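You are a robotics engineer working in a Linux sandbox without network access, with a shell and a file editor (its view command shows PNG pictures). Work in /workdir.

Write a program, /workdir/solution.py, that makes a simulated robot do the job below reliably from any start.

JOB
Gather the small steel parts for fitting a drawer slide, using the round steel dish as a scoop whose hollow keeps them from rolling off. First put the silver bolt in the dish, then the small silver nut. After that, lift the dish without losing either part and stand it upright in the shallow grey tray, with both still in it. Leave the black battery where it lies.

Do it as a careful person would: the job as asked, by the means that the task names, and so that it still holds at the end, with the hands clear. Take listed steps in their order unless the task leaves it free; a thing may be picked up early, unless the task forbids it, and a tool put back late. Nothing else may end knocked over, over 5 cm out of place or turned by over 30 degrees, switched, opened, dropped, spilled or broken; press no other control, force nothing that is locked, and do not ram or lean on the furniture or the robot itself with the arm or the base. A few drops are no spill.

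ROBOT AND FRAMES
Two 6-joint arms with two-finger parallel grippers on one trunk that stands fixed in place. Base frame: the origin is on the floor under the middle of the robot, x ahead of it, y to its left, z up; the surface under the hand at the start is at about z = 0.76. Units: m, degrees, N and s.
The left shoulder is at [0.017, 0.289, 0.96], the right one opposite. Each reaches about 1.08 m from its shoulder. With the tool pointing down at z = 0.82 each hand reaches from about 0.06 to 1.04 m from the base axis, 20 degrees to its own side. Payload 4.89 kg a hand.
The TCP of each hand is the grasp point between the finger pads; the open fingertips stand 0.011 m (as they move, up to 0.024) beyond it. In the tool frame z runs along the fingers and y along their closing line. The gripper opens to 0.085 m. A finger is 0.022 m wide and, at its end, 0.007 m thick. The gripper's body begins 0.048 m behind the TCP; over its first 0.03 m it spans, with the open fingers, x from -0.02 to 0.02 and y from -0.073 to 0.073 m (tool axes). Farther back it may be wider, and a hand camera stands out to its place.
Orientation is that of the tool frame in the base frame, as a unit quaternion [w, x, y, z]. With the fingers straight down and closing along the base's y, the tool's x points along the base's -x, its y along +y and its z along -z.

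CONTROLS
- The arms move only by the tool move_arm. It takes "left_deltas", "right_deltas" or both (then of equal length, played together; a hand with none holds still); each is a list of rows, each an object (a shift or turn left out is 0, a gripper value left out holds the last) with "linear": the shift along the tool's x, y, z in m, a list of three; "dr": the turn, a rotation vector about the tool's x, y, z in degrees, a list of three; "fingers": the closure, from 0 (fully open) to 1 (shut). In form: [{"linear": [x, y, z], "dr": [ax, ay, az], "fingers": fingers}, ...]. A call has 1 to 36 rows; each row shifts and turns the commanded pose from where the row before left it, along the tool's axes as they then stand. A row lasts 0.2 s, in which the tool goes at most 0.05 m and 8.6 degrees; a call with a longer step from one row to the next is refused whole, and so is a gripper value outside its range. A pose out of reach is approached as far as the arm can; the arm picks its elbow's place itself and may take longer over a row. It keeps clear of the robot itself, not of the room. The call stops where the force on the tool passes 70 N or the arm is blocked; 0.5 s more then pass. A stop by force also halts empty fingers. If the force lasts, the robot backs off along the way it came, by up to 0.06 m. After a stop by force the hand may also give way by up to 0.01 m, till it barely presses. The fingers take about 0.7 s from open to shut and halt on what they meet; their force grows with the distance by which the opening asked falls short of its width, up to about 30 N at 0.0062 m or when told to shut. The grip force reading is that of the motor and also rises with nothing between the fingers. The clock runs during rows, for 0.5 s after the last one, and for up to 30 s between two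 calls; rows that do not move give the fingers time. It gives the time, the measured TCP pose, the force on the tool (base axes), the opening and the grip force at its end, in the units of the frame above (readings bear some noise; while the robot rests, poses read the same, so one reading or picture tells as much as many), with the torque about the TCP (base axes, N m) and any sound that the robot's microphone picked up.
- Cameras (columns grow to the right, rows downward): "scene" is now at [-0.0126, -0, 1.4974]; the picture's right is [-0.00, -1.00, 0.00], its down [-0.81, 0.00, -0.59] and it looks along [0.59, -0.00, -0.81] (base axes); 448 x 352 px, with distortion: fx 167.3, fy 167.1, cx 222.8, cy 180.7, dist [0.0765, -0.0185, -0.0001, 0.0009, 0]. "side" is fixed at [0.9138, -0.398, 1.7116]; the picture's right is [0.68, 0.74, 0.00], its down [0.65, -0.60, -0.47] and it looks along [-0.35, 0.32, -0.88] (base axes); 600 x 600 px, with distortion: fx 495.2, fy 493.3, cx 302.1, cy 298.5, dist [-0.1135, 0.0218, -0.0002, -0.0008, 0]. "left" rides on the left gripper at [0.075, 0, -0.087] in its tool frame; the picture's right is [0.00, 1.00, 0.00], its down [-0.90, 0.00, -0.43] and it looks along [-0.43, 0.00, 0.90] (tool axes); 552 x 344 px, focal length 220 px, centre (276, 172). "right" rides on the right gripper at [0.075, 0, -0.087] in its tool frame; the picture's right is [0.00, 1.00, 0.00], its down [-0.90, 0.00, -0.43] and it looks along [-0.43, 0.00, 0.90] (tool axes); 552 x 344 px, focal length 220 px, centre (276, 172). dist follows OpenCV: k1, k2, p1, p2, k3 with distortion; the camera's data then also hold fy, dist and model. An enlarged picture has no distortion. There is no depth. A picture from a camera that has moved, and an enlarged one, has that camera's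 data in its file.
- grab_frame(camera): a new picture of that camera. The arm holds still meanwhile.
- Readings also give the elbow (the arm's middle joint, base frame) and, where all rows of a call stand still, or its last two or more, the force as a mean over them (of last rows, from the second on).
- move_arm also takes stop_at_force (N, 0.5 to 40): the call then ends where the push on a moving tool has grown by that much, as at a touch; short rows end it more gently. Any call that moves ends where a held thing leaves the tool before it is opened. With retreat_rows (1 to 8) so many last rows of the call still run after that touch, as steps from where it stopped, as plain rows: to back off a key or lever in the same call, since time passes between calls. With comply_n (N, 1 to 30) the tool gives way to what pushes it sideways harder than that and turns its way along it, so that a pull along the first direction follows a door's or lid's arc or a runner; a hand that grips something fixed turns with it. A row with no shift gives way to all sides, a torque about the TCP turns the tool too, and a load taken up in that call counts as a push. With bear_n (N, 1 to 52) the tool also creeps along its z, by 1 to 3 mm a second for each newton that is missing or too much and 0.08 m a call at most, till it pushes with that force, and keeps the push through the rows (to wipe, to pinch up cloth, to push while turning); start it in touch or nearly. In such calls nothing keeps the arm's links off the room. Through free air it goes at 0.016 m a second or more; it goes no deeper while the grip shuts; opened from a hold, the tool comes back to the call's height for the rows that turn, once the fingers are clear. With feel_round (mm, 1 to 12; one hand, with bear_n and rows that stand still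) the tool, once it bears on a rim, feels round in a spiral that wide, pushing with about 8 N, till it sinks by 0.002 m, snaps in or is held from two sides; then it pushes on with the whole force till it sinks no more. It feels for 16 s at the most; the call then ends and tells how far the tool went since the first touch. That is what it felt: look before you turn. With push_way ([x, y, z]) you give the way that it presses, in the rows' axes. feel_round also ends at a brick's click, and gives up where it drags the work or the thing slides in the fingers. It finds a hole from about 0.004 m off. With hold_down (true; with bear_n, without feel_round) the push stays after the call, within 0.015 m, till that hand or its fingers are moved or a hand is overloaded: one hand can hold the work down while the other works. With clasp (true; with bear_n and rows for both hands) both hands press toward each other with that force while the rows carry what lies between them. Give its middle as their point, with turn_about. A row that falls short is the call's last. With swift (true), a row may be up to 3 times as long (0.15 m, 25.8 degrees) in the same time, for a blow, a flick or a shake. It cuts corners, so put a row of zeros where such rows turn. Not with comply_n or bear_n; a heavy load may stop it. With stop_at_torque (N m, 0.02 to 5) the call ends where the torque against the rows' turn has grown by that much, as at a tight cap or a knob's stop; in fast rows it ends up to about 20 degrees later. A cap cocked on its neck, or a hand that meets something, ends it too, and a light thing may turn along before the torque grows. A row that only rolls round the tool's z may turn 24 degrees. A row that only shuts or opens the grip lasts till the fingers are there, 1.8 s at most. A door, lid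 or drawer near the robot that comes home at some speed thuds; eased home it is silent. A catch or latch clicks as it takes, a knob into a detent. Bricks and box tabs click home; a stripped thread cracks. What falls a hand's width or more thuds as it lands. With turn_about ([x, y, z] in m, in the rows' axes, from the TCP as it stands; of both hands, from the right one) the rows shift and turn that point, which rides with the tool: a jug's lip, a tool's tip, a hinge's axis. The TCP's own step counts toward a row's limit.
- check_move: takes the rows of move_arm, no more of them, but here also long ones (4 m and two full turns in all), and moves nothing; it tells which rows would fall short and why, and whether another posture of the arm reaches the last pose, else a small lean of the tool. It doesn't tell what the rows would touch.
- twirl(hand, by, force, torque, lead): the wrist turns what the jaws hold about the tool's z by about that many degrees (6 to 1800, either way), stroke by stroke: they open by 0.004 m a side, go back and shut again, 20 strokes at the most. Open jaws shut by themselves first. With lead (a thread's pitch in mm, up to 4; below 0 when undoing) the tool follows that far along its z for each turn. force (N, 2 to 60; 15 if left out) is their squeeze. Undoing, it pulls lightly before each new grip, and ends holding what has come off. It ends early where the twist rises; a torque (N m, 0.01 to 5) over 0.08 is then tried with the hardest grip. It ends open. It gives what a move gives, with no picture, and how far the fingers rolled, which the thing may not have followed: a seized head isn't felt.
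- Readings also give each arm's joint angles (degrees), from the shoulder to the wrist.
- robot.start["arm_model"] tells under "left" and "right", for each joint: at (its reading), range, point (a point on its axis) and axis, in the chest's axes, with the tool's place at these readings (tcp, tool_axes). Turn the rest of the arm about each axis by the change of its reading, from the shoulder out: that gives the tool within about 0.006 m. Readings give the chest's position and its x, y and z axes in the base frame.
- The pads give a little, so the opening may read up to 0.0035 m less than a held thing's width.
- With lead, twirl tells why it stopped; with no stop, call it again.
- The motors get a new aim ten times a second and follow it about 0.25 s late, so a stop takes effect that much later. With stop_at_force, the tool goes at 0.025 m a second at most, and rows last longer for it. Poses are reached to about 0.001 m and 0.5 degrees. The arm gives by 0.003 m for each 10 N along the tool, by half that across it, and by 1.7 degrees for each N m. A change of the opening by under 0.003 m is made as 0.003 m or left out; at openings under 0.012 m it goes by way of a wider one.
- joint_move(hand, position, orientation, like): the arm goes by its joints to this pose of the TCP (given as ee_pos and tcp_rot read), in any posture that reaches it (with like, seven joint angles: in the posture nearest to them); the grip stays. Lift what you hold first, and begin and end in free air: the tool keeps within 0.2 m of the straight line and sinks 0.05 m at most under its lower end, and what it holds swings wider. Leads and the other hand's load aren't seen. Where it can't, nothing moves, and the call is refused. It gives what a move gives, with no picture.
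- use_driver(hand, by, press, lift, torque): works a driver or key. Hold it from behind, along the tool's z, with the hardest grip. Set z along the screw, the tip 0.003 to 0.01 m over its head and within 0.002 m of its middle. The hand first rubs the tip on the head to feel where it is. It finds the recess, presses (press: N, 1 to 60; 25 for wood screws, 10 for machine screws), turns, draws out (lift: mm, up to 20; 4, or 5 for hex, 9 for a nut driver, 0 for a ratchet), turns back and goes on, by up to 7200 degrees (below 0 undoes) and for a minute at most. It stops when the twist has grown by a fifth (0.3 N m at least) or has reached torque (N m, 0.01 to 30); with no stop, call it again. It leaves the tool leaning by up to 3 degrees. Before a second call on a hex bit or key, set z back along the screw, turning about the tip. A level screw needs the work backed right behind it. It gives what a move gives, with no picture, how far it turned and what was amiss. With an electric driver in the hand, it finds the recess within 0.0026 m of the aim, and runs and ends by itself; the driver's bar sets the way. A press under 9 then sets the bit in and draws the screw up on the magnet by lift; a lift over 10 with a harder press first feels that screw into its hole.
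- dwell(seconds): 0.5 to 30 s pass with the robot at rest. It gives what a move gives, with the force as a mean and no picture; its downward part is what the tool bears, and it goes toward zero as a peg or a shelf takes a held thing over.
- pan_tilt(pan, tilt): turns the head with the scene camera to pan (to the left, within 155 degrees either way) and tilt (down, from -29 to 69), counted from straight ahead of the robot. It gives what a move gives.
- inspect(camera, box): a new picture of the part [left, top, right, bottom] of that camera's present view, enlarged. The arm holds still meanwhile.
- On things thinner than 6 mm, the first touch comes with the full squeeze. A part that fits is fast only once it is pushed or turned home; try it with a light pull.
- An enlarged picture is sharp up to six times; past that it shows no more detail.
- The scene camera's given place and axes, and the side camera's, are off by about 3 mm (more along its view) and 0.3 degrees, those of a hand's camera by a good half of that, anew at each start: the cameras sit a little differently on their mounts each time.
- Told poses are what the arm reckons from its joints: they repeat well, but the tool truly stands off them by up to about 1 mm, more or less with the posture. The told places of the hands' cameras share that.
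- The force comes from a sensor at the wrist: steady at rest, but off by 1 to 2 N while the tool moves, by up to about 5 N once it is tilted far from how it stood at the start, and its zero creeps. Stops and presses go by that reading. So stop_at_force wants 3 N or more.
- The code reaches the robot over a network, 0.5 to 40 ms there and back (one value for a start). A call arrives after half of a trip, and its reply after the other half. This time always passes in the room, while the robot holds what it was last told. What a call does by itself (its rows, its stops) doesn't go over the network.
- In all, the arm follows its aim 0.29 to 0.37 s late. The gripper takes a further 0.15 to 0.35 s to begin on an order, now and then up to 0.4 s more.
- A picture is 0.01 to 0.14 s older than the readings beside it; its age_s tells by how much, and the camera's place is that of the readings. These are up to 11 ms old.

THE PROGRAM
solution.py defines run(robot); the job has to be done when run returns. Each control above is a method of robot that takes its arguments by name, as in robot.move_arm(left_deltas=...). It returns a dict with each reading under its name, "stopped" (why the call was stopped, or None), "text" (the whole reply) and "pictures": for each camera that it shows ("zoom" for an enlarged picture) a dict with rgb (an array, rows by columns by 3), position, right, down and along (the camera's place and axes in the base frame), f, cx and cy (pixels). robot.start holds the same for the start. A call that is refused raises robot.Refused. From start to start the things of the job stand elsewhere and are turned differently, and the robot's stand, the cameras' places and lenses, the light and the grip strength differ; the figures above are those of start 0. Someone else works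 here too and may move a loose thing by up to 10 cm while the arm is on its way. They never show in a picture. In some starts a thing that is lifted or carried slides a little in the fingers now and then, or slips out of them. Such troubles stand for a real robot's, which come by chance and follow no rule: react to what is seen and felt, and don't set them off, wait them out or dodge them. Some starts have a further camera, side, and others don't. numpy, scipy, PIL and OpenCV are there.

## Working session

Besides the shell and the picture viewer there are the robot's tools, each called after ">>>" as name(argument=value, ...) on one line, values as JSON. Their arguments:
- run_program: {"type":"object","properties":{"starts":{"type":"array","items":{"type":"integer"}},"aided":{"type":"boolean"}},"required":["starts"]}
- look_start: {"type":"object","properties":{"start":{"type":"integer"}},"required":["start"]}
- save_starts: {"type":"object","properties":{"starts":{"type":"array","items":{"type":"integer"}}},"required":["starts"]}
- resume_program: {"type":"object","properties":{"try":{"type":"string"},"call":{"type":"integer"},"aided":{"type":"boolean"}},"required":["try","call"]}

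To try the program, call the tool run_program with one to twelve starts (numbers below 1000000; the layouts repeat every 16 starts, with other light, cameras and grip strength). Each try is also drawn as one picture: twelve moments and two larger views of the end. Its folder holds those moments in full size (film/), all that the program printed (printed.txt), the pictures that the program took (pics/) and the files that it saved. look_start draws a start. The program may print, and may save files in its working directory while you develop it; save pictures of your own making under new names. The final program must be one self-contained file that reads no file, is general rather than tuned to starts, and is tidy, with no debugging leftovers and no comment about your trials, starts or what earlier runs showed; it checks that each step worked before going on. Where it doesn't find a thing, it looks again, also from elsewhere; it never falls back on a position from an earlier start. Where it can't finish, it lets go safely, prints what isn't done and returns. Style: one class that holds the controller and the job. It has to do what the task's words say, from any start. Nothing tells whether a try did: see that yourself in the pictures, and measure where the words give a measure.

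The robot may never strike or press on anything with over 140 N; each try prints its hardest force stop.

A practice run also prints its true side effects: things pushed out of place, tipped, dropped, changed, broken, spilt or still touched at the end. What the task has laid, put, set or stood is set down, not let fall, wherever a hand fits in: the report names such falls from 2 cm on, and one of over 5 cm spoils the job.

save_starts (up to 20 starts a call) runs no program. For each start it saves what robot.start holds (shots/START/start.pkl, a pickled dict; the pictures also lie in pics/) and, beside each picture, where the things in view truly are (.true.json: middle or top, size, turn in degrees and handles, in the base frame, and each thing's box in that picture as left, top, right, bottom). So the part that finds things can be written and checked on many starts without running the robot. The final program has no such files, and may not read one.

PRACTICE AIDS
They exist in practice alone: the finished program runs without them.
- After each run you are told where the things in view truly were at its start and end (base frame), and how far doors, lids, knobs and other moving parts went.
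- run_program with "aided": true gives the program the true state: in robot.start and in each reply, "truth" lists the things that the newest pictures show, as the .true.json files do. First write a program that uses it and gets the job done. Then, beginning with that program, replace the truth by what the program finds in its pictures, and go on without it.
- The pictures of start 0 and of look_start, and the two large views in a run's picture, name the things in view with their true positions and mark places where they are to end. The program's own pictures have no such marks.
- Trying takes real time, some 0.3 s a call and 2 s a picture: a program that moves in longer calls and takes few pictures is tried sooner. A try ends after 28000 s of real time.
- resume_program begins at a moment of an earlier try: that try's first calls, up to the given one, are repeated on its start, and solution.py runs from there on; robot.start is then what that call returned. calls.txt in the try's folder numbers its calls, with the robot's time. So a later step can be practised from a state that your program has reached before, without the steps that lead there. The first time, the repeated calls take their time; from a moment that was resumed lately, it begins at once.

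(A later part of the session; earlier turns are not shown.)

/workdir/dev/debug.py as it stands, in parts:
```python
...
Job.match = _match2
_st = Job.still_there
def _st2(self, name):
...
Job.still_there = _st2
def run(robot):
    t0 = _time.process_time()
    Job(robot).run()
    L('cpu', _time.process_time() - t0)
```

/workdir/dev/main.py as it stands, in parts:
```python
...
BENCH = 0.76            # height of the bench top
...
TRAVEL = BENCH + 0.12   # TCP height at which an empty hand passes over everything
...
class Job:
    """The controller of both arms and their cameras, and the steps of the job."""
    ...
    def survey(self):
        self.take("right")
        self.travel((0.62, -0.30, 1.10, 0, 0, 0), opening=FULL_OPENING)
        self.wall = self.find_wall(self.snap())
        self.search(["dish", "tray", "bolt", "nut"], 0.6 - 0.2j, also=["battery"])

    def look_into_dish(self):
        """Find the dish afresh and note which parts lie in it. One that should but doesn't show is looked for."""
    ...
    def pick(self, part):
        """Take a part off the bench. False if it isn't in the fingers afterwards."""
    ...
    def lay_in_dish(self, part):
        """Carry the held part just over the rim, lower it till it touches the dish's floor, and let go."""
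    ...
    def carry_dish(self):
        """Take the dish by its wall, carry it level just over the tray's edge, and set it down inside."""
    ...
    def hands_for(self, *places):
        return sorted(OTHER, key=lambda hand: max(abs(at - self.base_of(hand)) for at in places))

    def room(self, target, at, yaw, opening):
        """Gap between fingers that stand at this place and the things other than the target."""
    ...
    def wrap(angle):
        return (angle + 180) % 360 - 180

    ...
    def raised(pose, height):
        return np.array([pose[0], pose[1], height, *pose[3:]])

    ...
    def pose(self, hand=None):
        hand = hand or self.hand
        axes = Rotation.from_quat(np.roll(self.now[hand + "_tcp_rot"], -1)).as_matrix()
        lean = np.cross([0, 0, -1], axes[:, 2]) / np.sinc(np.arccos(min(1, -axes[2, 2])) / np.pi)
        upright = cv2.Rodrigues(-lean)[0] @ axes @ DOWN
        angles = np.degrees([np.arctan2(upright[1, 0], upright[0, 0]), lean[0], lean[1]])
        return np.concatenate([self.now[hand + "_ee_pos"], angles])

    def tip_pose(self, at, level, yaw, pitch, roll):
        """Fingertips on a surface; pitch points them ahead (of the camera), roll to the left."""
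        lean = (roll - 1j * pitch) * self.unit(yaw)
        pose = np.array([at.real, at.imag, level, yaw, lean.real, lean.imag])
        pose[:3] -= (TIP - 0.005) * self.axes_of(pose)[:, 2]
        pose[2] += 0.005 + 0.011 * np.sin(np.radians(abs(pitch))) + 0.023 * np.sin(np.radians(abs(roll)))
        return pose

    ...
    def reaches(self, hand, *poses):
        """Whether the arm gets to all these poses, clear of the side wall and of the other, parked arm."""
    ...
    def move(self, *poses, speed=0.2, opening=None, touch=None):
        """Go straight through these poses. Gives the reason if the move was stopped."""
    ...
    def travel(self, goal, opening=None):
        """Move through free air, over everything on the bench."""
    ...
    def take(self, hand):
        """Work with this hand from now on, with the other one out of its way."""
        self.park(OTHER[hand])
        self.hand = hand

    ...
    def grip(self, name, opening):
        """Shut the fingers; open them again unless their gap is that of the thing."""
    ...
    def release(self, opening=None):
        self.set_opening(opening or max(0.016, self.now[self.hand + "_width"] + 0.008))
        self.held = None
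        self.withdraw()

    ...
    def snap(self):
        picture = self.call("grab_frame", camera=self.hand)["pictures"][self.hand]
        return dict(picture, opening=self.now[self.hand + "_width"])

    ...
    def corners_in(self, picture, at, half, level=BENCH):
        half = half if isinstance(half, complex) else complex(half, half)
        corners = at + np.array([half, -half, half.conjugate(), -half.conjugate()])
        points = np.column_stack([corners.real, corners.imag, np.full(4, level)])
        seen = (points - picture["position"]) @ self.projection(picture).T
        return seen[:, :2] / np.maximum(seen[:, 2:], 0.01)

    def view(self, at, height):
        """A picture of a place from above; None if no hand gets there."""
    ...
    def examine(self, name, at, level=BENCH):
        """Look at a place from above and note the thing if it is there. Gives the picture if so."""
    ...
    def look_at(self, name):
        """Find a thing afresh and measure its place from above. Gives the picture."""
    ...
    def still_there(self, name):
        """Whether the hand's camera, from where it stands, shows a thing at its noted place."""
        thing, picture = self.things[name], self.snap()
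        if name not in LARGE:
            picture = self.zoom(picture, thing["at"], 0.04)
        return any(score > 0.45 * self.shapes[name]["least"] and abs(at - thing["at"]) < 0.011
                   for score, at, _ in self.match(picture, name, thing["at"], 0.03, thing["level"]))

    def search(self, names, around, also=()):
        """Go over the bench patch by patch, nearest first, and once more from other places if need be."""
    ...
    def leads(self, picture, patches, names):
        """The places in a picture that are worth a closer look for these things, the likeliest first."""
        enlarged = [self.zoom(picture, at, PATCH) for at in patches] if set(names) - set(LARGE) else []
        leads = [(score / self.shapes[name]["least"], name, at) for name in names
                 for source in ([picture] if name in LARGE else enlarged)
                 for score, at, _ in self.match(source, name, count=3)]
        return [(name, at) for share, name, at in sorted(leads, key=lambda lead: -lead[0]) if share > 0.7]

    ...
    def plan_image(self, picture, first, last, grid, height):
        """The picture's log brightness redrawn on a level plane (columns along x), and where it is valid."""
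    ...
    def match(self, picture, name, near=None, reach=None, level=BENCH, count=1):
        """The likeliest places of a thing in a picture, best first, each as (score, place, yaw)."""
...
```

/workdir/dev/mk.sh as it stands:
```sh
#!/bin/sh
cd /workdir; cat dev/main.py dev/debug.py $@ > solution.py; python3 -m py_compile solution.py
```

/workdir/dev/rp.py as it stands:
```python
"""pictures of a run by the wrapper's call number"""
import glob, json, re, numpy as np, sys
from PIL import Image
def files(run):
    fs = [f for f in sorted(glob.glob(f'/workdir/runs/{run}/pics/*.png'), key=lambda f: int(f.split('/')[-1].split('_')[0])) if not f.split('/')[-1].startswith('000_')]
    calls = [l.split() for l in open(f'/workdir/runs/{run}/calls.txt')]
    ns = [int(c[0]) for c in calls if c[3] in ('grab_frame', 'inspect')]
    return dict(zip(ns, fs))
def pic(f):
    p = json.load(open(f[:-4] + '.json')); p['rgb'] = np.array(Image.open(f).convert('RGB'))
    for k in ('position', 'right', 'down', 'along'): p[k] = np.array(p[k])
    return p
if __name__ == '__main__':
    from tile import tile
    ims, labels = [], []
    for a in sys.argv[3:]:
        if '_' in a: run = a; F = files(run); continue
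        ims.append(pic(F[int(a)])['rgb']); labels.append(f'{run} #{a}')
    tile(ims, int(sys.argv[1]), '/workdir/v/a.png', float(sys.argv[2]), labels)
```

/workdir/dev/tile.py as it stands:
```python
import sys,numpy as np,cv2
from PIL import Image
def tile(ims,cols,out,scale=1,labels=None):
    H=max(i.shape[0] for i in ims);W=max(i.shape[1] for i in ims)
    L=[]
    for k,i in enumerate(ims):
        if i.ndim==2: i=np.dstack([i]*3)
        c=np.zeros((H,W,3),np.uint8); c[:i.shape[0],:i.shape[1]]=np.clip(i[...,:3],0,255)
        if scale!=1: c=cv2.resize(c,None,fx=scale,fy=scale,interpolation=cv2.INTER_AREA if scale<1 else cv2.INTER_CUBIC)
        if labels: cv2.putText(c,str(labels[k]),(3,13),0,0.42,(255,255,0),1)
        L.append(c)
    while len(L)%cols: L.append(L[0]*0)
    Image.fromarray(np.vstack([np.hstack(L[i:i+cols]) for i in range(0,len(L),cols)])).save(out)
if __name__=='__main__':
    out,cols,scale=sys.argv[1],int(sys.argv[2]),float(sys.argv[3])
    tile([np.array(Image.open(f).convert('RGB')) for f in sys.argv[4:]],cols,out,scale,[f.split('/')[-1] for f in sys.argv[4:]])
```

```bash
cd /workdir && cat > dev/ev.py <<'E'
import sys, glob, re
for run in sorted(glob.glob('/workdir/runs/%s_start*' % sys.argv[1]), key=lambda r: int(r.split('start')[-1])):
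    out = []; cur = ''
    for l in open(run + '/log.txt'):
        m = re.match(r'\s*> (\w+) \((.*?)[\),]', l)
        if m and m[1] in ('pick', 'lay_in_dish', 'carry_dish', 'search', 'shift_dish', 'move_dish'): out.append({'pick': 'P', 'lay_in_dish': 'L', 'carry_dish': 'C', 'search': 's', 'shift_dish': 'SHIFT', 'move_dish': 'M'}[m[1]] + ':' + m[2].strip('(')[:4])
        if 'left the tool' in l: out.append('SLIP' + re.search(r'#\d+', l)[0])
        if 'still_there' in l and 'False' in l: out.append('gone:' + re.search(r'\((\w+)', l)[1])
        if 'thud' in l: out.append('thud')
    print(run.split('/')[-1], ' '.join(out))
E
python3 dev/ev.py 009; grep -n "SLIP\|left the\|TRUE nut" runs/009_start6/log.txt | cut -c1-160; sed -n '/lay_in_dish (nut)/,$p' runs/009_start6/log.txt | head -40 | cut -c1-200
```

```text
009_start0 s:dish P:bolt L:bolt P:nut L:nut C: gone:tray
009_start1 s:dish P:bolt L:bolt P:nut L:nut C: gone:tray
009_start2 s:dish P:bolt gone:bolt L:bolt P:nut L:nut C: s:bolt
009_start3 s:dish P:bolt L:bolt P:nut L:nut C: gone:tray
009_start4 s:dish P:bolt L:bolt P:nut L:nut C:
009_start5 s:dish P:bolt L:bolt P:nut L:nut C: gone:tray
009_start6 s:dish P:bolt L:bolt P:nut L:nut SLIP#63 P:nut s:nut
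009_start7 s:dish P:bolt L:bolt P:nut L:nut C:
009_start8 s:dish P:bolt L:bolt P:nut gone:nut s:nut L:nut C:
009_start9 s:dish P:bolt gone:bolt gone:bolt L:bolt P:nut L:nut C:
009_start10 s:dish P:bolt gone:bolt s:bolt L:bolt P:nut L:nut C: gone:tray
009_start11 s:dish P:bolt L:bolt SLIP#43 P:bolt s:bolt L:bolt P:nut L:nut C: gone:tray
5:     TRUE nut [0.781, -0.186, 0.764] -11.0 0
93:     TRUE nut [0.781, -0.185, 0.764] -11.0 0
97:  #63 t=71.1 r 21 rows [0.7188 -0.1562 0.8452 -7 -0 -0] w 0.0 F [0.3, 0.1, -0.2] stopped in row 7 (right hand): the held thing left the tool; the commanded 
98:     TRUE nut [0.75, -0.155, 0.768] 146.0 90
> lay_in_dish (nut)  t=69.2
  detour ((0.7833,-0.1855), (0.3997,-0.0061), 0.070)  -> None
  #63 t=71.1 r 21 rows [0.7188 -0.1562 0.8452 -7 -0 -0] w 0.0 F [0.3, 0.1, -0.2] stopped in row 7 (right hand): the held thing left the tool; the commanded 
     TRUE nut [0.75, -0.155, 0.768] 146.0 90
  #64 t=72.1 r 2 rows [0.7186 -0.1563 0.8799 -7 0 0] w 0.0 F [0.2, 0.4, -0.4] 
> look_into_dish ()  t=72.1
  > look_at (dish)  t=72.1
    #65 t=74.5 r 9 rows [0.4251 -0.0109 0.9508 -0 -0 -0] w 0.0847 F [0.1, -0.1, -0.1] 
    match (pic#66, dish, (0.3845,-0.0113), 0.150, 0.760, 1)  -> ((0.649, (0.3843,-0.0109), 0.505))
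  < look_at pic#66
  match (pic#67, bolt, (0.3843,-0.0109), 0.045, 0.764, 1)  -> ((0.852, (0.3790,-0.0125), 106.412))
  match (pic#67, nut, (0.3843,-0.0109), 0.045, 0.764, 1)  -> ((0.218, (0.3887,-0.0401), 12.175))
> pick (nut)  t=74.5
  > look_at (nut)  t=74.5
    #68 t=77.3 r 10 rows [0.7651 -0.1559 0.9106 0 0 0] w 0.0847 F [-0.1, 0.2, 0.0] 
    match (pic#70, nut, (0.7188,-0.1562), 0.030, 0.760, 1)  -> ((0.160, (0.7263,-0.1269), 29.807))
    > search ((nut), (0.7188,-0.1562))  t=77.3
      #71 t=78.8 r 4 rows [0.7782 -0.1098 1.0494 -0 -0 -0] w 0.0847 F [-0.1, 0.4, 0.1] 
      match (pic#73, nut, None, None, 0.760, 3)  -> ((0.397, (0.7539,-0.1551), 31.340), (0.332, (0.7076,-0.0311), 44.093), (0.266, (0.7687,-0.0035), 22.956))
      match (pic#74, nut, None, None, 0.760, 3)  -> ((0.206, (0.9103,0.0206), 18.158), (0.198, (0.9676,-0.1295), 3.141), (0.190, (0.8446,-0.1057), 11.033))
      #75 t=80.6 r 4 rows [0.7995 -0.1547 0.9112 0 0 0] w 0.0847 F [-0.5, 0.4, 0.4] 
      match (pic#77, nut, (0.7539,-0.1551), 0.030, 0.760, 1)  -> ((0.442, (0.7532,-0.1541), 5.323))
      #78 t=82.5 r 6 rows [0.6488 -0.1102 1.0503 -0 0 -0] w 0.0847 F [0.0, -0.2, -0.5] 
      match (pic#80, nut, None, None, 0.760, 3)  -> ((0.402, (0.5961,-0.0317), 13.708), (0.193, (0.5689,-0.2143), 44.262), (0.155, (0.6219,-0.0834), 13.358))
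      #81 t=84.9 r 4 rows [0.6422 -0.0324 0.9130 -0 0 0] w 0.0847 F [0.0, 0.3, 0.3] 
      match (pic#83, nut, (0.5961,-0.0317), 0.030, 0.760, 1)  -> ((0.185, (0.6131,-0.0499), 48.506))
      #84 t=88.2 r 9 rows [0.7788 -0.3281 1.0497 -0 0 0] w 0.0847 F [0.0, -0.3, -0.1] 
      match (pic#86, nut, None, None, 0.760, 3)  -> ((0.395, (0.7082,-0.2195), 17.397), (0.274, (0.7293,-0.3118), 19.216), (0.206, (0.7884,-0.3186), -13.046))
      match (pic#87, nut, None, None, 0.760, 3)  -> ((0.248, (0.8714,-0.3467), 10.253), (0.218, (0.9337,-0.4166), 23.252), (0.196, (0.7885,-0.3186), 45.564))
      #88 t=90.0 r 5 rows [0.7540 -0.2193 0.9111 -0 0 0] w 0.0847 F [-0.3, -0.2, 0.0] 
      match (pic#90, nut, (0.7082,-0.2195), 0.030, 0.760, 1)  -> ((0.135, (0.6956,-0.2059), 3.506))
      #91 t=92.0 r 6 rows [0.6478 -0.3309 1.0493 0 0 -0] w 0.0847 F [0.2, 0.2, -0.5] 
      match (pic#93, nut, None, None, 0.760, 3)  -> ((0.442, (0.5948,-0.2233), 45.506), (0.218, (0.6450,-0.2784), 38.407), (0.184, (0.5413,-0.3974), -3.103))
      #94 t=94.5 r 5 rows [0.6413 -0.2249 0.9109 0 -0 -0] w 0.0847 F [0.1, 0.3, 0.2] 
      match (pic#96, nut, (0.5948,-0.2233), 0.030, 0.760, 1)  -> ((0.202, (0.5685,-0.2161), 36.078))
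      #97 t=96.5 r 6 rows [0.5192 -0.1102 1.0510 -0 -0 0] w 0.0847 F [0.5, -0.3, -0.3] 
      match (pic#99, nut, None, None, 0.760, 3)  -> ((0.444, (0.4849,-0.0318), 19.633), (0.191, (0.4599,-0.1316), 46.656), (0.185, (0.5678,-0.2148), 13.644))
      #100 t=98.2 r 5 rows [0.5304 -0.0315 0.9116 -0 0 0] w 0.0847 F [-0.3, -0.1, 0.4] 
      match (pic#102, nut, (0.4849,-0.0318), 0.030, 0.760, 1)  -> ((0.128, (0.5093,-0.0423), 1.809))
      #103 t=100.5 r 8 rows [0.7781 0.0505 1.0451 -0 12 -0] w 0.0847 F [0.2, -0.1, -0.8] 
```

```bash
cd /workdir && python3 - <<'E'
import sys; sys.path.insert(0,'dev')
import rp
F=rp.files('009_start6')
for n in (79,80,76,77): print(n, open(F[n][:-4]+'.json').read())
E
python3 dev/rp.py 3 0.9 009_start6 70 73 77 80 009_start2 $(grep -o "match (pic#[0-9]*, bolt, ([0-9.,-]*), 0.045" runs/009_start2/log.txt | grep -o "#[0-9]*" | tr -d '#' | tail -3); grep -n "match (pic#[0-9]*, bolt, ([0-9.,-]*), 0.0[34]" runs/009_start2/log.txt | cut -c1-150
```

```text
79 {"position": [0.5734, -0.1087, 1.1376], "right": [0.0034, 1.0, 0.002], "down": [0.9017, -0.0039, 0.4324], "along": [0.4324, 0.0004, -0.9017], "f": 220.3, "cx": 276.0, "cy": 172.0, "age_s": 0.023}
80 {"position": [0.5733, -0.1086, 1.1378], "right": [0.0033, 1.0, 0.0022], "down": [0.9017, -0.0039, 0.4324], "along": [0.4324, 0.0006, -0.9017], "f": 664.4, "cx": 283.5, "cy": 414.8, "age_s": 0.02}
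76 {"position": [0.7244, -0.1536, 0.9983], "right": [-0.0051, 1.0, 0.0014], "down": [0.9023, 0.004, 0.4312], "along": [0.4312, 0.0035, -0.9022], "f": 220.3, "cx": 276.0, "cy": 172.0, "age_s": 0.035}
77 {"position": [0.7245, -0.1536, 0.9984], "right": [-0.0057, 1.0, 0.0014], "down": [0.9023, 0.0044, 0.4313], "along": [0.4313, 0.0038, -0.9022], "f": 735.7, "cx": 284.3, "cy": 437.5, "age_s": 0.032}
46:    match (pic#38, bolt, (0.3886,-0.1269), 0.030, 0.760, 1)  -> ((0.442, (0.3887,-0.1297), 75.498))
120:    match (pic#143, bolt, (0.3916,-0.1258), 0.030, 0.760, 1)  -> ((0.516, (0.3908,-0.1311), 75.238))
126:  match (pic#146, bolt, (0.5333,0.0014), 0.045, 0.764, 1)  -> ((0.283, (0.5428,-0.0393), 11.287))
131:    match (pic#149, bolt, (0.3908,-0.1311), 0.030, 0.760, 1)  -> ((0.518, (0.3912,-0.1302), 74.851))
134:  match (pic#152, bolt, (0.3912,-0.1302), 0.030, 0.760, 1)  -> ((0.239, (0.3886,-0.1410), 77.706))
138:    match (pic#155, bolt, (0.3912,-0.1302), 0.030, 0.760, 1)  -> ((0.499, (0.3911,-0.1305), 75.347))
141:  match (pic#158, bolt, (0.3911,-0.1305), 0.030, 0.760, 1)  -> ((0.254, (0.3883,-0.1394), 75.579))
167:  match (pic#173, bolt, (0.5334,0.0011), 0.045, 0.764, 1)  -> ((0.737, (0.5393,0.0002), 76.152))
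200:  match (pic#194, bolt, (0.5333,0.0010), 0.045, 0.764, 1)  -> ((0.711, (0.5396,0.0003), 76.046))
240:  match (pic#211, bolt, (0.6653,0.4073), 0.045, 0.767, 1)  -> ((0.459, (0.6728,0.4054), 80.181))
244:    match (pic#214, bolt, (0.5396,0.0003), 0.030, 0.764, 1)  -> ((0.089, (0.5272,-0.0171), 28.371))
266:      match (pic#243, bolt, (0.6749,0.4072), 0.030, 0.760, 1)  -> ((0.561, (0.6735,0.4049), 80.005))
268:    match (pic#246, bolt, (0.6735,0.4049), 0.030, 0.760, 1)  -> ((0.628, (0.6738,0.4058), 79.890))
```

View /workdir/v/a.png

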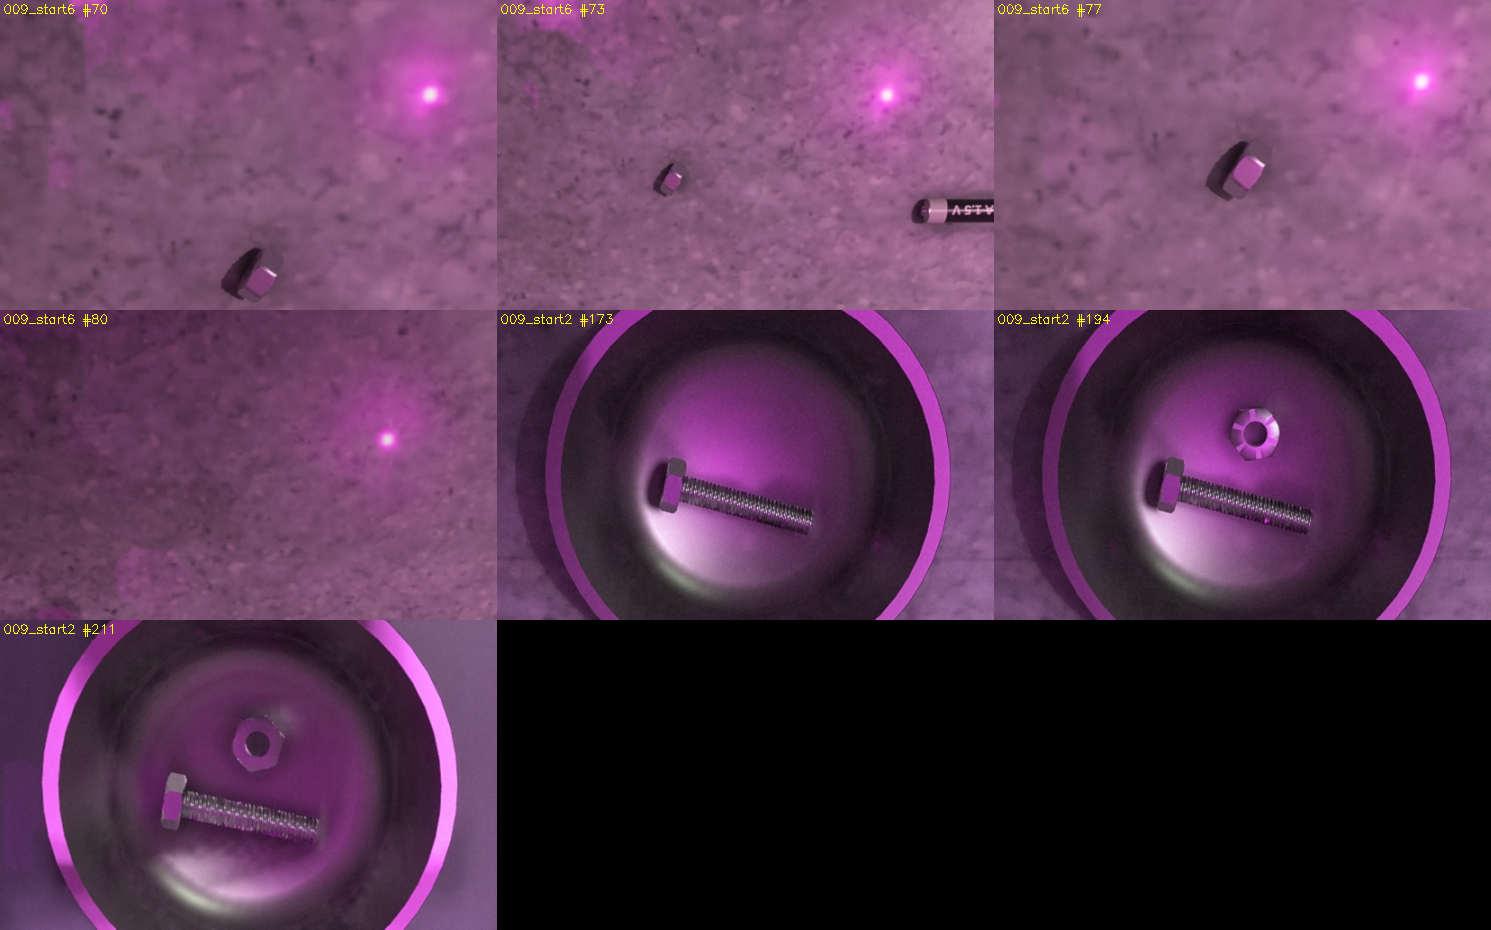

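```bash
cd /workdir && cat > dev/sc.py <<'E'
import sys, glob, json, numpy as np, collections
TN = {'dish': 'steel dish', 'tray': 'bench tray'}
def records(pattern):
    for run in sorted(glob.glob('/workdir/runs/%s_start*' % pattern)):
        for l in open(run + '/matches.jsonl'):
            r = json.loads(l); r['run'] = run.split('/')[-1]; r['who'] = r['who'][0] if r['who'] else ''; yield r
if __name__ == '__main__':
    T = collections.defaultdict(list); F = collections.defaultdict(list)
    for pat in sys.argv[1:]:
      for r in records(pat):
        t = r['truth'].get(TN.get(r['name'], r['name'].split()[0]))
        for s, x, y, yaw in r['res']:
            d = np.hypot(x - t[0][0], y - t[0][1]) if t else 9
            (T if d < (0.03 if r['name'] in TN else 0.015) else F)[r['name'], r['who']].append((round(s, 2), r['run'][:3] + 's' + r['run'][9:], r['n'], round(d * 1000)))
    for k in sorted(set(T) | set(F)):
        t = sorted(T[k]); f = sorted(F[k])[::-1]
        print(k, 'true n=%d' % len(t), 'err med/max', np.median([x[3] for x in t]) if t else 0, max([x[3] for x in t] + [0]), 'median', t[len(t) // 2][0] if t else 0)
        print('    low ', ' '.join('%s:%s#%s' % x[:3] for x in t[:6])); print('    FP  ', ' '.join('%s:%s#%s' % x[:3] for x in f[:6]))
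E
python3 dev/sc.py 009
```

```text
('battery', 'examine') true n=12 err med/max 2.0 5 median 0.76
    low  0.71:009s1#15 0.71:009s2#12 0.73:009s10#10 0.73:009s11#15 0.73:009s7#55 0.74:009s9#12
    FP   0.38:009s4#33
('battery', 'leads') true n=16 err med/max 2.0 6 median 0.7
    low  0.48:009s6#7 0.54:009s10#7 0.55:009s0#7 0.62:009s1#7 0.65:009s2#7 0.66:009s11#7
    FP   0.47:009s4#30 0.38:009s7#41 0.38:009s4#25 0.34:009s8#6 0.34:009s4#30 0.33:009s6#7
('bolt', 'examine') true n=33 err med/max 4.0 7 median 0.73
    low  0.44:009s2#38 0.5:009s2#155 0.52:009s2#143 0.52:009s2#149 0.56:009s2#243 0.63:009s2#246
    FP   0.3:009s0#24 0.29:009s0#21 0.15:009s11#50 0.09:009s2#214 0.06:009s10#50
('bolt', 'leads') true n=28 err med/max 4.0 13 median 0.61
    low  0.11:009s0#6 0.16:009s7#26 0.22:009s2#121 0.36:009s7#35 0.4:009s2#35 0.42:009s10#53
    FP   0.37:009s0#7 0.36:009s8#6 0.36:009s0#7 0.32:009s2#235 0.32:009s0#29 0.31:009s11#22
('bolt', 'look_into_dish') true n=35 err med/max 4.0 7 median 0.77
    low  0.46:009s2#211 0.53:009s8#109 0.56:009s7#117 0.57:009s7#80 0.57:009s8#72 0.58:009s7#101
    FP   0.3:009s7#58 0.3:009s5#39 0.29:009s6#31 0.29:009s11#32 0.28:009s3#36 0.28:009s2#146
('bolt', 'still_there') true n=14 err med/max 7.0 12 median 0.43
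    low  0.24:009s2#152 0.25:009s2#158 0.31:009s9#66 0.33:009s3#42 0.37:009s0#44 0.43:009s5#45
    FP   0.33:009s9#72 0.07:009s10#47
('dish', 'examine') true n=60 err med/max 2.0 5 median 0.7
    low  0.51:009s11#98 0.52:009s11#46 0.53:009s11#9 0.53:009s11#31 0.55:009s11#77 0.57:009s8#9
    FP   
('dish', 'leads') true n=12 err med/max 3.0 7 median 0.55
    low  0.37:009s7#5 0.43:009s6#20 0.45:009s10#5 0.46:009s8#5 0.52:009s5#5 0.55:009s1#24
    FP   0.22:009s9#5 0.21:009s8#5 0.21:009s8#5 0.21:009s7#5 0.21:009s5#5 0.2:009s10#5
('dish', 'still_there') true n=34 err med/max 3.0 6 median 0.41
    low  0.3:009s2#166 0.31:009s1#43 0.31:009s2#187 0.34:009s11#71 0.36:009s11#92 0.37:009s1#64
    FP   
('nut', 'examine') true n=28 err med/max 2.0 4 median 0.78
    low  0.44:009s6#77 0.44:009s6#218 0.69:009s9#57 0.7:009s6#13 0.7:009s6#55 0.7:009s9#90
    FP   0.3:009s6#138 0.24:009s6#296 0.23:009s6#115 0.2:009s9#38 0.2:009s6#96 0.19:009s6#208
('nut', 'leads') true n=17 err med/max 3.0 5 median 0.72
    low  0.19:009s6#221 0.24:009s6#211 0.4:009s6#73 0.44:009s6#215 0.65:009s1#7 0.67:009s6#7
    FP   0.51:009s10#32 0.48:009s6#118 0.47:009s7#26 0.47:009s6#271 0.46:009s8#27 0.45:009s8#45
('nut', 'look_into_dish') true n=22 err med/max 2.0 4 median 0.72
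    low  0.55:009s7#117 0.56:009s4#125 0.6:009s11#116 0.66:009s2#194 0.66:009s9#108 0.66:009s9#125
    FP   0.25:009s11#78 0.24:009s1#29 0.23:009s6#31 0.23:009s4#87 0.22:009s6#67 0.22:009s3#57
('nut', 'still_there') true n=12 err med/max 3.0 5 median 0.67
    low  0.35:009s6#58 0.45:009s9#93 0.48:009s4#93 0.55:009s3#63 0.61:009s0#65 0.64:009s5#66
    FP   0.14:009s8#78
('tray', 'examine') true n=34 err med/max 2.0 7 median 0.72
    low  0.63:009s5#99 0.64:009s8#127 0.65:009s3#97 0.66:009s3#33 0.67:009s3#80 0.69:009s0#99
    FP   
('tray', 'leads') true n=5 err med/max 17.0 21 median 0.52
    low  0.35:009s6#26 0.51:009s3#27 0.52:009s5#24 0.6:009s1#5 0.61:009s8#5
    FP   0.61:009s11#5 0.55:009s9#5 0.46:009s10#5 0.43:009s2#24 0.42:009s7#5 0.4:009s0#5
('tray', 'still_there') true n=10 err med/max 5.0 6 median 0.23
    low  0.14:009s0#91 0.14:009s10#110 0.18:009s11#110 0.2:009s1#82 0.22:009s3#89 0.23:009s8#119
    FP   0.08:009s5#91
```

```bash
cd /workdir && python3 dev/rp.py 3 0.9 009_start2 38 155 152 009_start9 66 72 009_start0 21 009_start7 117 009_start8 109 009_start11 46 $(grep -o "#[0-9]* t" runs/009_start11/log.txt | head -0) 108 009_start0 89 009_start10 108
```

```text
(no output)
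```

View /workdir/v/a.png

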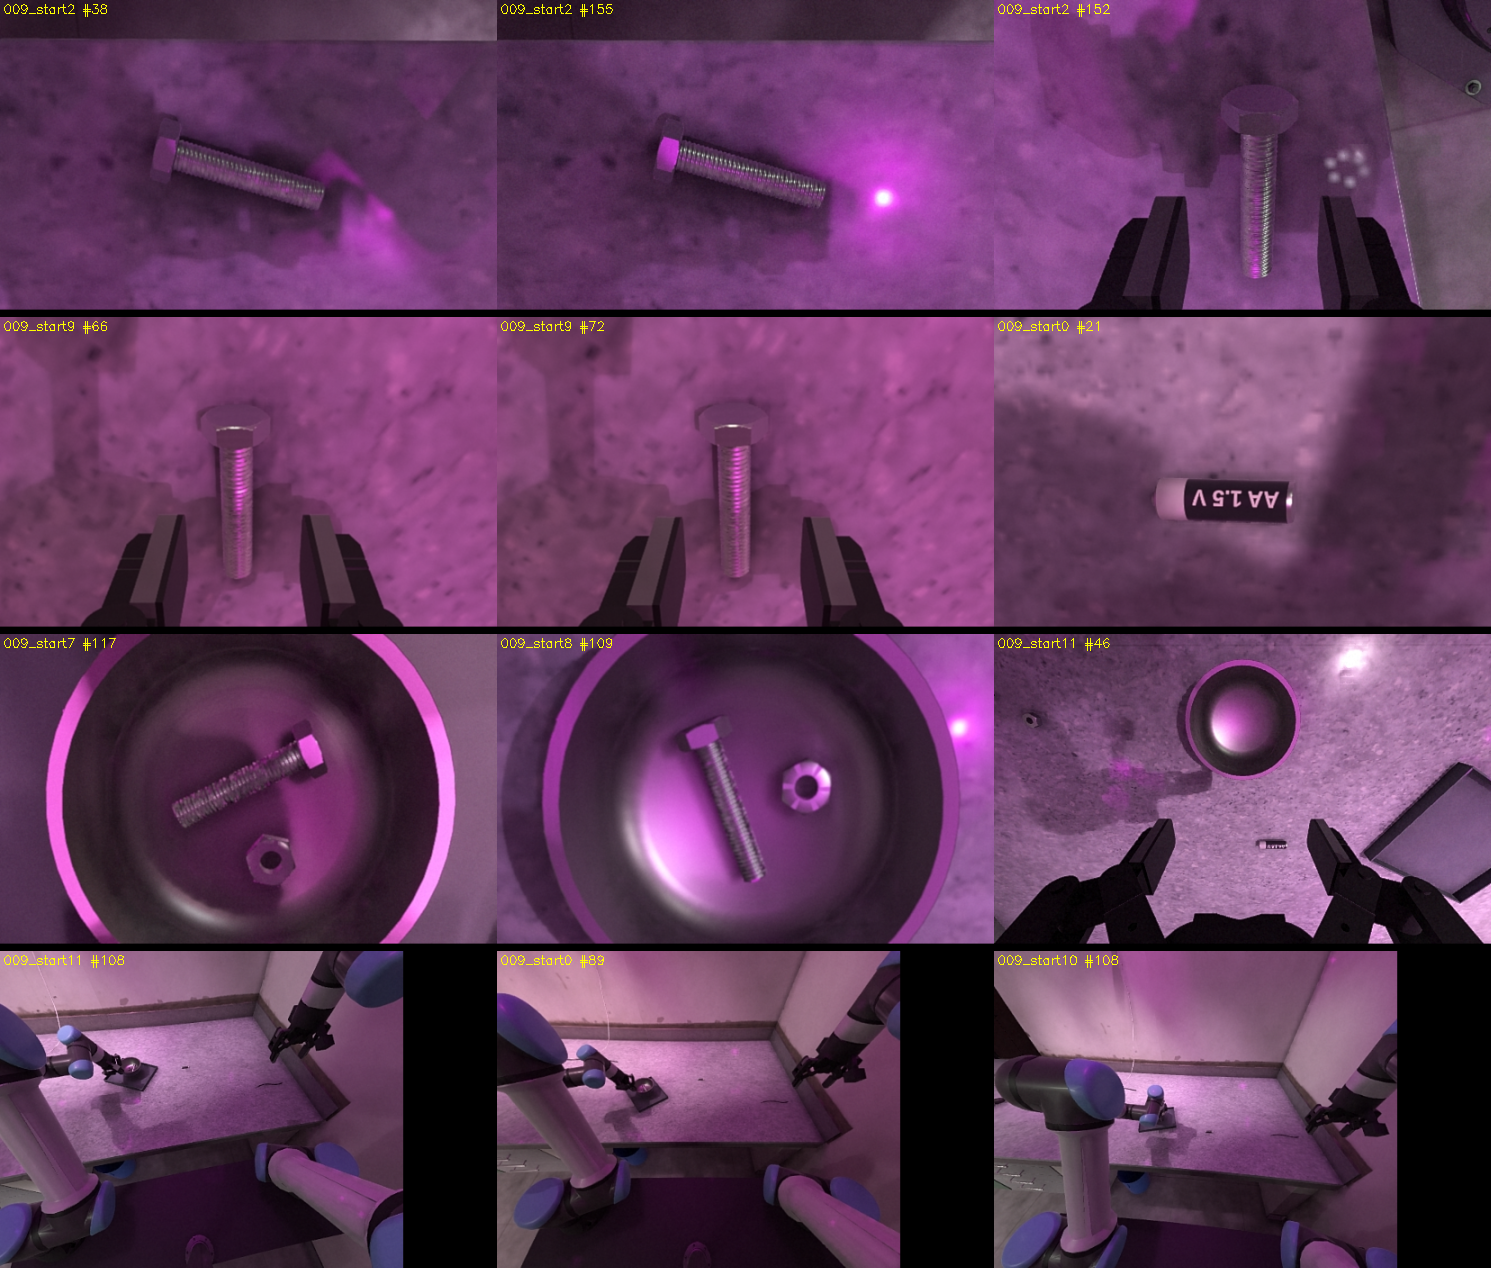

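```bash
cd /workdir && python3 - <<'E'
d = open('dev/debug.py').read()
a = d.index('_st = Job.still_there'); b = d.index('def run(robot):')
d = d[:a] + d[b:]
open('dev/debug.py','w').write(d)
E
cat > dev/x_edge.py <<'E'

def run(robot):
    J = Job(robot)
    J.survey(); J.look_into_dish()
    if J.pick('bolt'): J.lay_in_dish('bolt')
    J.look_into_dish(); J.look_at('nut')
    n = J.things['nut']; best = None
    for hand in J.hands_for(n['at']):
        for turn in sorted(range(0, 360, 60), key=lambda t: abs(abs(J.wrap(n['yaw'] + t)) - 70)):
            yaw = J.wrap(n['yaw'] + turn)
            a = J.tip_pose(n['at'], BENCH, yaw, 22, 0); b = J.tip_pose(n['at'], BENCH + 0.001, yaw, -56, 0)
            if J.room('nut', n['at'], yaw, 0.032) > 0.006 and J.reaches(hand, a, b, J.raised(b, TRAVEL)): best = hand, a, b; break
        if best: break
    if not best: print('no plan'); return
    J.take(hand); J.travel(J.raised(a, a[2] + 0.02), opening=0.032); J.move(J.raised(a, a[2] - 0.006), speed=0.02, touch=4); J.move(J.raised(J.pose(), J.pose()[2] + 0.001))
    J.grip('nut', 0.032); J.move(J.raised(a, 0.83), J.raised(b, 0.83)); J.move(J.raised(b, b[2] - 0.012), speed=0.025, touch=3); J.release(0.03)
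    J.snap(); J.view(n['at'], 0.3); t = _truth['nut']; print('nut', t)
    at = complex(*t[0][:2])
    for h, off in ((0.38, 0.05 + 0.09j), (0.38, -0.06 - 0.05j), (0.38, 0.02 - 0.1j), (0.30, -0.05 + 0.08j), (0.30, 0.05)):
        p = J.view(at + off, h)
        if p: J.leads(p, [at + off], ['nut'])
    for off in (0, 0.02j, -0.02): J.examine('nut', at + off)
    t = _truth['nut']; at = complex(*t[0][:2])
    if abs(t[2] - 90) > 20: return
    J.things['nut'] = dict(at=at, yaw=0, level=BENCH)
    print([x for x in J.now['truth'] if x['name'] == 'nut'])
    # grasp it as it stands, with the yaw it was set down with
    g = J.tip_pose(at, BENCH, J.wrap(b[3] + 90) if abs(J.wrap(b[3] + 90)) < 95 else J.wrap(b[3] - 90), 0, 0)
    if not J.reaches(hand, g): return
    J.take(hand); J.travel(J.raised(g, g[2] + 0.025), opening=0.032); J.still_there('nut')
    J.move(J.raised(g, g[2] - 0.006), speed=0.02, touch=4); J.move(J.raised(J.pose(), J.pose()[2] + 0.0015))
    print('grip', J.grip('nut', 0.032), J.now[J.hand + '_width'])
    if not J.held: return
    J.lay_in_dish('nut'); J.in_dish.discard('nut'); J.look_into_dish(); print('nut', _truth['nut'])
    J.carry_dish(); J.in_dish.clear(); J.look_into_dish(); print('nut', _truth['nut'])
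E
sh dev/mk.sh dev/x_edge.py
```

```text
(no output)
```

>>> run_program(starts=[12,14,15,16,18,19,21,26], aided=true)

```text
start 12: the program crashed; ended at 79 s after 62 calls; force stops 0; side effects: none; picture: runs/010_start12/film.png
truly, at the start (base frame, m): bolt middle [0.438, -0.216, 0.769], turned 178.0 degrees; steel dish middle [0.617, -0.079, 0.784], turned -173.0 degrees; nut middle [0.802, -0.39, 0.764], turned 10.0 degrees; bench tray top [0.768, 0.218, 0.763], turned 118.0 degrees; old tape strip middle [0.673, -0.535, 0.763]; bench tray middle [0.768, 0.218, 0.771], turned 118.0 degrees
truly, at the end (base frame, m): bolt middle [0.619, -0.087, 0.773], turned 177.0 degrees; steel dish middle [0.617, -0.079, 0.784], turned -173.0 degrees; nut middle [0.806, -0.395, 0.768], turned -20.0 degrees; bench tray top [0.768, 0.218, 0.763], turned 118.0 degrees; battery middle [0.846, -0.08, 0.767], turned -90.0 degrees; old tape strip middle [0.673, -0.535, 0.763]
Traceback (most recent call last):
  File "solution.py", line 827, in run
    J.grip('nut', 0.032); J.move(J.raised(a, 0.83), J.raised(b, 0.83)); J.move(J.raised(b, b[2] - 0.012), speed=0.025, touch=3); J.release(0.03)
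                                                                                                                                 ~~~~~~~~~^^^^^^
  File "solution.py", line 478, in release
    self.withdraw()
    ~~~~~~~~~~~~~^^
  File "solution.py", line 485, in withdraw
    self.move(pose, speed=0.1)
    ~~~~~~~~~^^^^^^^^^^^^^^^^^
  File "solution.py", line 412, in move
    raise RuntimeError(f"the {self.hand} arm fell short of its goal")
RuntimeError: the right arm fell short of its goal

start 14: the program ran to its end; ended at 171 s after 171 calls; force stops 0; side effects: none; picture: runs/010_start14/film.png
truly, at the start (base frame, m): bolt middle [0.485, -0.013, 0.769], turned -151.0 degrees; steel dish middle [0.724, -0.05, 0.784], turned 91.0 degrees; nut middle [0.499, -0.13, 0.764], turned 7.0 degrees; bench tray top [0.787, 0.413, 0.763], turned 47.0 degrees; bench tray middle [0.787, 0.413, 0.771], turned 47.0 degrees; old tape strip middle [0.623, -0.535, 0.763]; battery middle [0.73, 0.096, 0.767], turned -90.0 degrees
truly, at the end (base frame, m): bolt middle [0.793, 0.406, 0.776], turned -147.0 degrees; steel dish middle [0.787, 0.413, 0.787], turned 95.0 degrees; nut middle [0.775, 0.429, 0.775], turned -44.0 degrees; bench tray top [0.787, 0.413, 0.763], turned 47.0 degrees; bench tray middle [0.787, 0.413, 0.771], turned 47.0 degrees; battery middle [0.73, 0.096, 0.767], turned -90.0 degrees
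nut ([0.503, -0.134, 0.768], -23.0, 90)
[{'name': 'nut', 'centre': [0.503, -0.134, 0.768], 'size': [0.019, 0.016, 0.008], 'yaw': -23.0, 'tilt': 90, 'foot_top_z': [0.756, 0.78]}]
grip True 0.0079
nut ([0.713, -0.033, 0.772], -53.0, 90)
nut ([0.775, 0.429, 0.775], -44.0, 90)

start 15: the program ran to its end; ended at 182 s after 147 calls; force stops 0; side effects: none; picture: runs/010_start15/film.png
truly, at the start (base frame, m): bolt middle [0.486, 0.064, 0.769], turned 7.0 degrees; steel dish middle [0.619, 0.157, 0.784], turned 173.0 degrees; nut middle [0.578, -0.185, 0.764], turned 141.0 degrees; bench tray top [0.876, 0.25, 0.763], turned 107.0 degrees; battery middle [0.748, -0.03, 0.767], turned -90.0 degrees; bench tray middle [0.876, 0.25, 0.771], turned 107.0 degrees; old tape strip middle [0.673, -0.485, 0.763]
truly, at the end (base frame, m): bolt middle [0.875, 0.247, 0.776], turned -15.0 degrees; steel dish middle [0.881, 0.251, 0.787], turned 149.0 degrees; nut middle [0.886, 0.271, 0.775], turned 75.0 degrees; bench tray top [0.876, 0.25, 0.763], turned 107.0 degrees; bench tray middle [0.876, 0.25, 0.771], turned 107.0 degrees; battery middle [0.748, -0.03, 0.767], turned -90.0 degrees
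nut ([0.583, -0.187, 0.768], 172.0, 90)
[{'name': 'nut', 'centre': [0.583, -0.187, 0.768], 'size': [0.019, 0.016, 0.008], 'yaw': 172.0, 'tilt': 90, 'foot_top_z': [0.76, 0.776]}]
grip True 0.0079
nut ([0.616, 0.176, 0.772], 96.0, 90)
nut ([0.886, 0.271, 0.775], 75.0, 90)

start 16: the program ran to its end; ended at 161 s after 142 calls; force stops 0; side effects: none; picture: runs/010_start16/film.png
truly, at the start (base frame, m): bolt middle [0.58, -0.262, 0.769], turned -144.0 degrees; steel dish middle [0.743, -0.215, 0.784], turned -171.0 degrees; nut middle [0.647, -0.382, 0.764], turned 150.0 degrees; bench tray top [0.694, 0.336, 0.763], turned -54.0 degrees; old tape strip middle [0.623, -0.485, 0.763]; bench tray middle [0.694, 0.336, 0.771], turned -54.0 degrees; battery middle [0.834, -0.03, 0.767], turned -90.0 degrees
truly, at the end (base frame, m): bolt middle [0.698, 0.328, 0.776], turned -144.0 degrees; steel dish middle [0.692, 0.332, 0.787], turned -174.0 degrees; nut middle [0.679, 0.348, 0.775], turned 131.0 degrees; bench tray top [0.694, 0.336, 0.763], turned -54.0 degrees; bench tray middle [0.694, 0.336, 0.771], turned -54.0 degrees; battery middle [0.834, -0.03, 0.767], turned -90.0 degrees
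nut ([0.644, -0.383, 0.768], 180.0, 90)
[{'name': 'nut', 'centre': [0.644, -0.383, 0.768], 'size': [0.019, 0.016, 0.008], 'yaw': 180.0, 'tilt': 90, 'foot_top_z': [0.756, 0.78]}]
grip True 0.008
nut ([0.729, -0.2, 0.772], 135.0, 90)
nut ([0.679, 0.348, 0.775], 131.0, 90)

start 18: the program ran to its end; ended at 144 s after 129 calls; force stops 0; side effects: none; picture: runs/010_start18/film.png
truly, at the start (base frame, m): bolt middle [0.39, -0.129, 0.769], turned 73.0 degrees; steel dish middle [0.533, 0.005, 0.784], turned -32.0 degrees; nut middle [0.544, -0.295, 0.764], turned 85.0 degrees; bench tray top [0.668, 0.411, 0.763], turned 170.0 degrees; bench tray middle [0.668, 0.411, 0.771], turned 170.0 degrees; battery middle [0.66, -0.03, 0.767], turned -90.0 degrees; old tape strip middle [0.623, -0.485, 0.763]
truly, at the end (base frame, m): bolt middle [0.677, 0.407, 0.776], turned 78.0 degrees; steel dish middle [0.67, 0.411, 0.787], turned -26.0 degrees; nut middle [0.654, 0.414, 0.775], turned -12.0 degrees; bench tray top [0.668, 0.411, 0.763], turned 170.0 degrees; bench tray middle [0.668, 0.411, 0.771], turned 170.0 degrees
nut ([0.543, -0.298, 0.768], -5.0, 90)
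[{'name': 'nut', 'centre': [0.543, -0.298, 0.768], 'size': [0.019, 0.016, 0.008], 'yaw': -5.0, 'tilt': 90, 'foot_top_z': [0.756, 0.78]}]
grip True 0.0081
nut ([0.516, 0.012, 0.772], -20.0, 90)
nut ([0.654, 0.414, 0.775], -12.0, 90)

start 19: the program crashed; ended at 82 s after 82 calls; force stops 0; side effects: none; picture: runs/010_start19/film.png
truly, at the start (base frame, m): bolt middle [0.338, -0.138, 0.769], turned 117.0 degrees; steel dish middle [0.485, -0.01, 0.784], turned 38.0 degrees; nut middle [0.625, -0.172, 0.764], turned -48.0 degrees; bench tray top [0.411, 0.254, 0.763], turned 132.0 degrees; bench tray middle [0.411, 0.254, 0.771], turned 132.0 degrees; battery middle [0.605, -0.03, 0.767], turned -90.0 degrees
truly, at the end (base frame, m): bolt middle [0.481, -0.015, 0.773], turned 114.0 degrees; steel dish middle [0.485, -0.01, 0.784], turned 38.0 degrees; nut middle [0.629, -0.179, 0.768], turned -17.0 degrees; bench tray top [0.411, 0.254, 0.763], turned 132.0 degrees; battery middle [0.605, -0.03, 0.767], turned -90.0 degrees; bench tray middle [0.411, 0.254, 0.771], turned 132.0 degrees
Traceback (most recent call last):
  File "solution.py", line 827, in run
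    J.grip('nut', 0.032); J.move(J.raised(a, 0.83), J.raised(b, 0.83)); J.move(J.raised(b, b[2] - 0.012), speed=0.025, touch=3); J.release(0.03)
                                                                                                                                 ~~~~~~~~~^^^^^^
  File "solution.py", line 478, in release
    self.withdraw()
    ~~~~~~~~~~~~~^^
  File "solution.py", line 485, in withdraw
    self.move(pose, speed=0.1)
    ~~~~~~~~~^^^^^^^^^^^^^^^^^
  File "solution.py", line 412, in move
    raise RuntimeError(f"the {self.hand} arm fell short of its goal")
RuntimeError: the right arm fell short of its goal

start 21: the program ran to its end; ended at 61 s after 61 calls; force stops 0; side effects: none; picture: runs/010_start21/film.png
truly, at the start (base frame, m): bolt middle [0.359, -0.24, 0.769], turned -117.0 degrees; steel dish middle [0.55, -0.12, 0.784], turned -70.0 degrees; nut middle [0.8, -0.345, 0.764], turned 58.0 degrees; bench tray top [0.43, 0.182, 0.763], turned -67.0 degrees; bench tray middle [0.43, 0.182, 0.771], turned -67.0 degrees; old tape strip middle [0.573, -0.435, 0.763]; battery middle [0.68, -0.091, 0.767], turned -90.0 degrees
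truly, at the end (base frame, m): bolt middle [0.556, -0.12, 0.773], turned -117.0 degrees; steel dish middle [0.55, -0.12, 0.784], turned -70.0 degrees; nut middle [0.8, -0.345, 0.764], turned 58.0 degrees; bench tray top [0.43, 0.182, 0.763], turned -67.0 degrees; old tape strip middle [0.573, -0.435, 0.763]; battery middle [0.68, -0.091, 0.767], turned -90.0 degrees
no plan

start 26: the program ran to its end; ended at 106 s after 99 calls; force stops 0; side effects: none; picture: runs/010_start26/film.png
truly, at the start (base frame, m): bolt middle [0.454, -0.379, 0.769], turned 98.0 degrees; steel dish middle [0.517, -0.041, 0.784], turned 76.0 degrees; nut middle [0.469, -0.297, 0.764], turned -72.0 degrees; bench tray top [0.745, 0.334, 0.763], turned -165.0 degrees; battery middle [0.659, -0.03, 0.767], turned -90.0 degrees; old tape strip middle [0.673, -0.485, 0.763]; bench tray middle [0.745, 0.334, 0.771], turned -165.0 degrees
truly, at the end (base frame, m): bolt middle [0.51, -0.045, 0.773], turned 99.0 degrees; steel dish middle [0.517, -0.041, 0.784], turned 76.0 degrees; nut middle [0.422, -0.378, 0.764], turned -77.0 degrees; bench tray top [0.745, 0.334, 0.763], turned -165.0 degrees; old tape strip middle [0.673, -0.485, 0.763]; battery middle [0.659, -0.03, 0.767], turned -90.0 degrees
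nut ([0.422, -0.378, 0.764], -77.0, 0)
```

```bash
cd /workdir && cat > dev/t3.py <<'E'
import sys; sys.path.insert(0, '/workdir/dev')
import numpy as np, main, rp, sc, cv2
from tile import tile
J = main.Job.__new__(main.Job)
ims, labels = [], []
for pat in ('009', '010'):
  for r in sc.records(pat):
    t = r['truth'].get('nut')
    if r['name'] != 'nut' or not t or abs(t[2] - 90) > 20: continue
    p = rp.pic(rp.files(r['run'])[r['n']]); p['opening'] = r['opening']
    at = complex(*t[0][:2]); px = J.corners_in(p, at, 0.012)
    if px.min() < 0 or px[:, 0].max() > 552 or px[:, 1].max() > 344: continue
    plan, valid = J.plan_image(p, at - 0.02 - 0.02j, at + 0.02 + 0.02j, 0.00025, t[0][2] + 0.004)
    ims.append(np.clip((np.exp(plan) - 10) * 1.5, 0, 255).astype(np.uint8)[::-1]); labels.append('%s#%d %s' % (r['run'][9:], r['n'], r['who'][:4]))
tile(ims, 9, '/workdir/v/a.png', 1, labels)
E
python3 dev/t3.py
```

```text
(no output)
```

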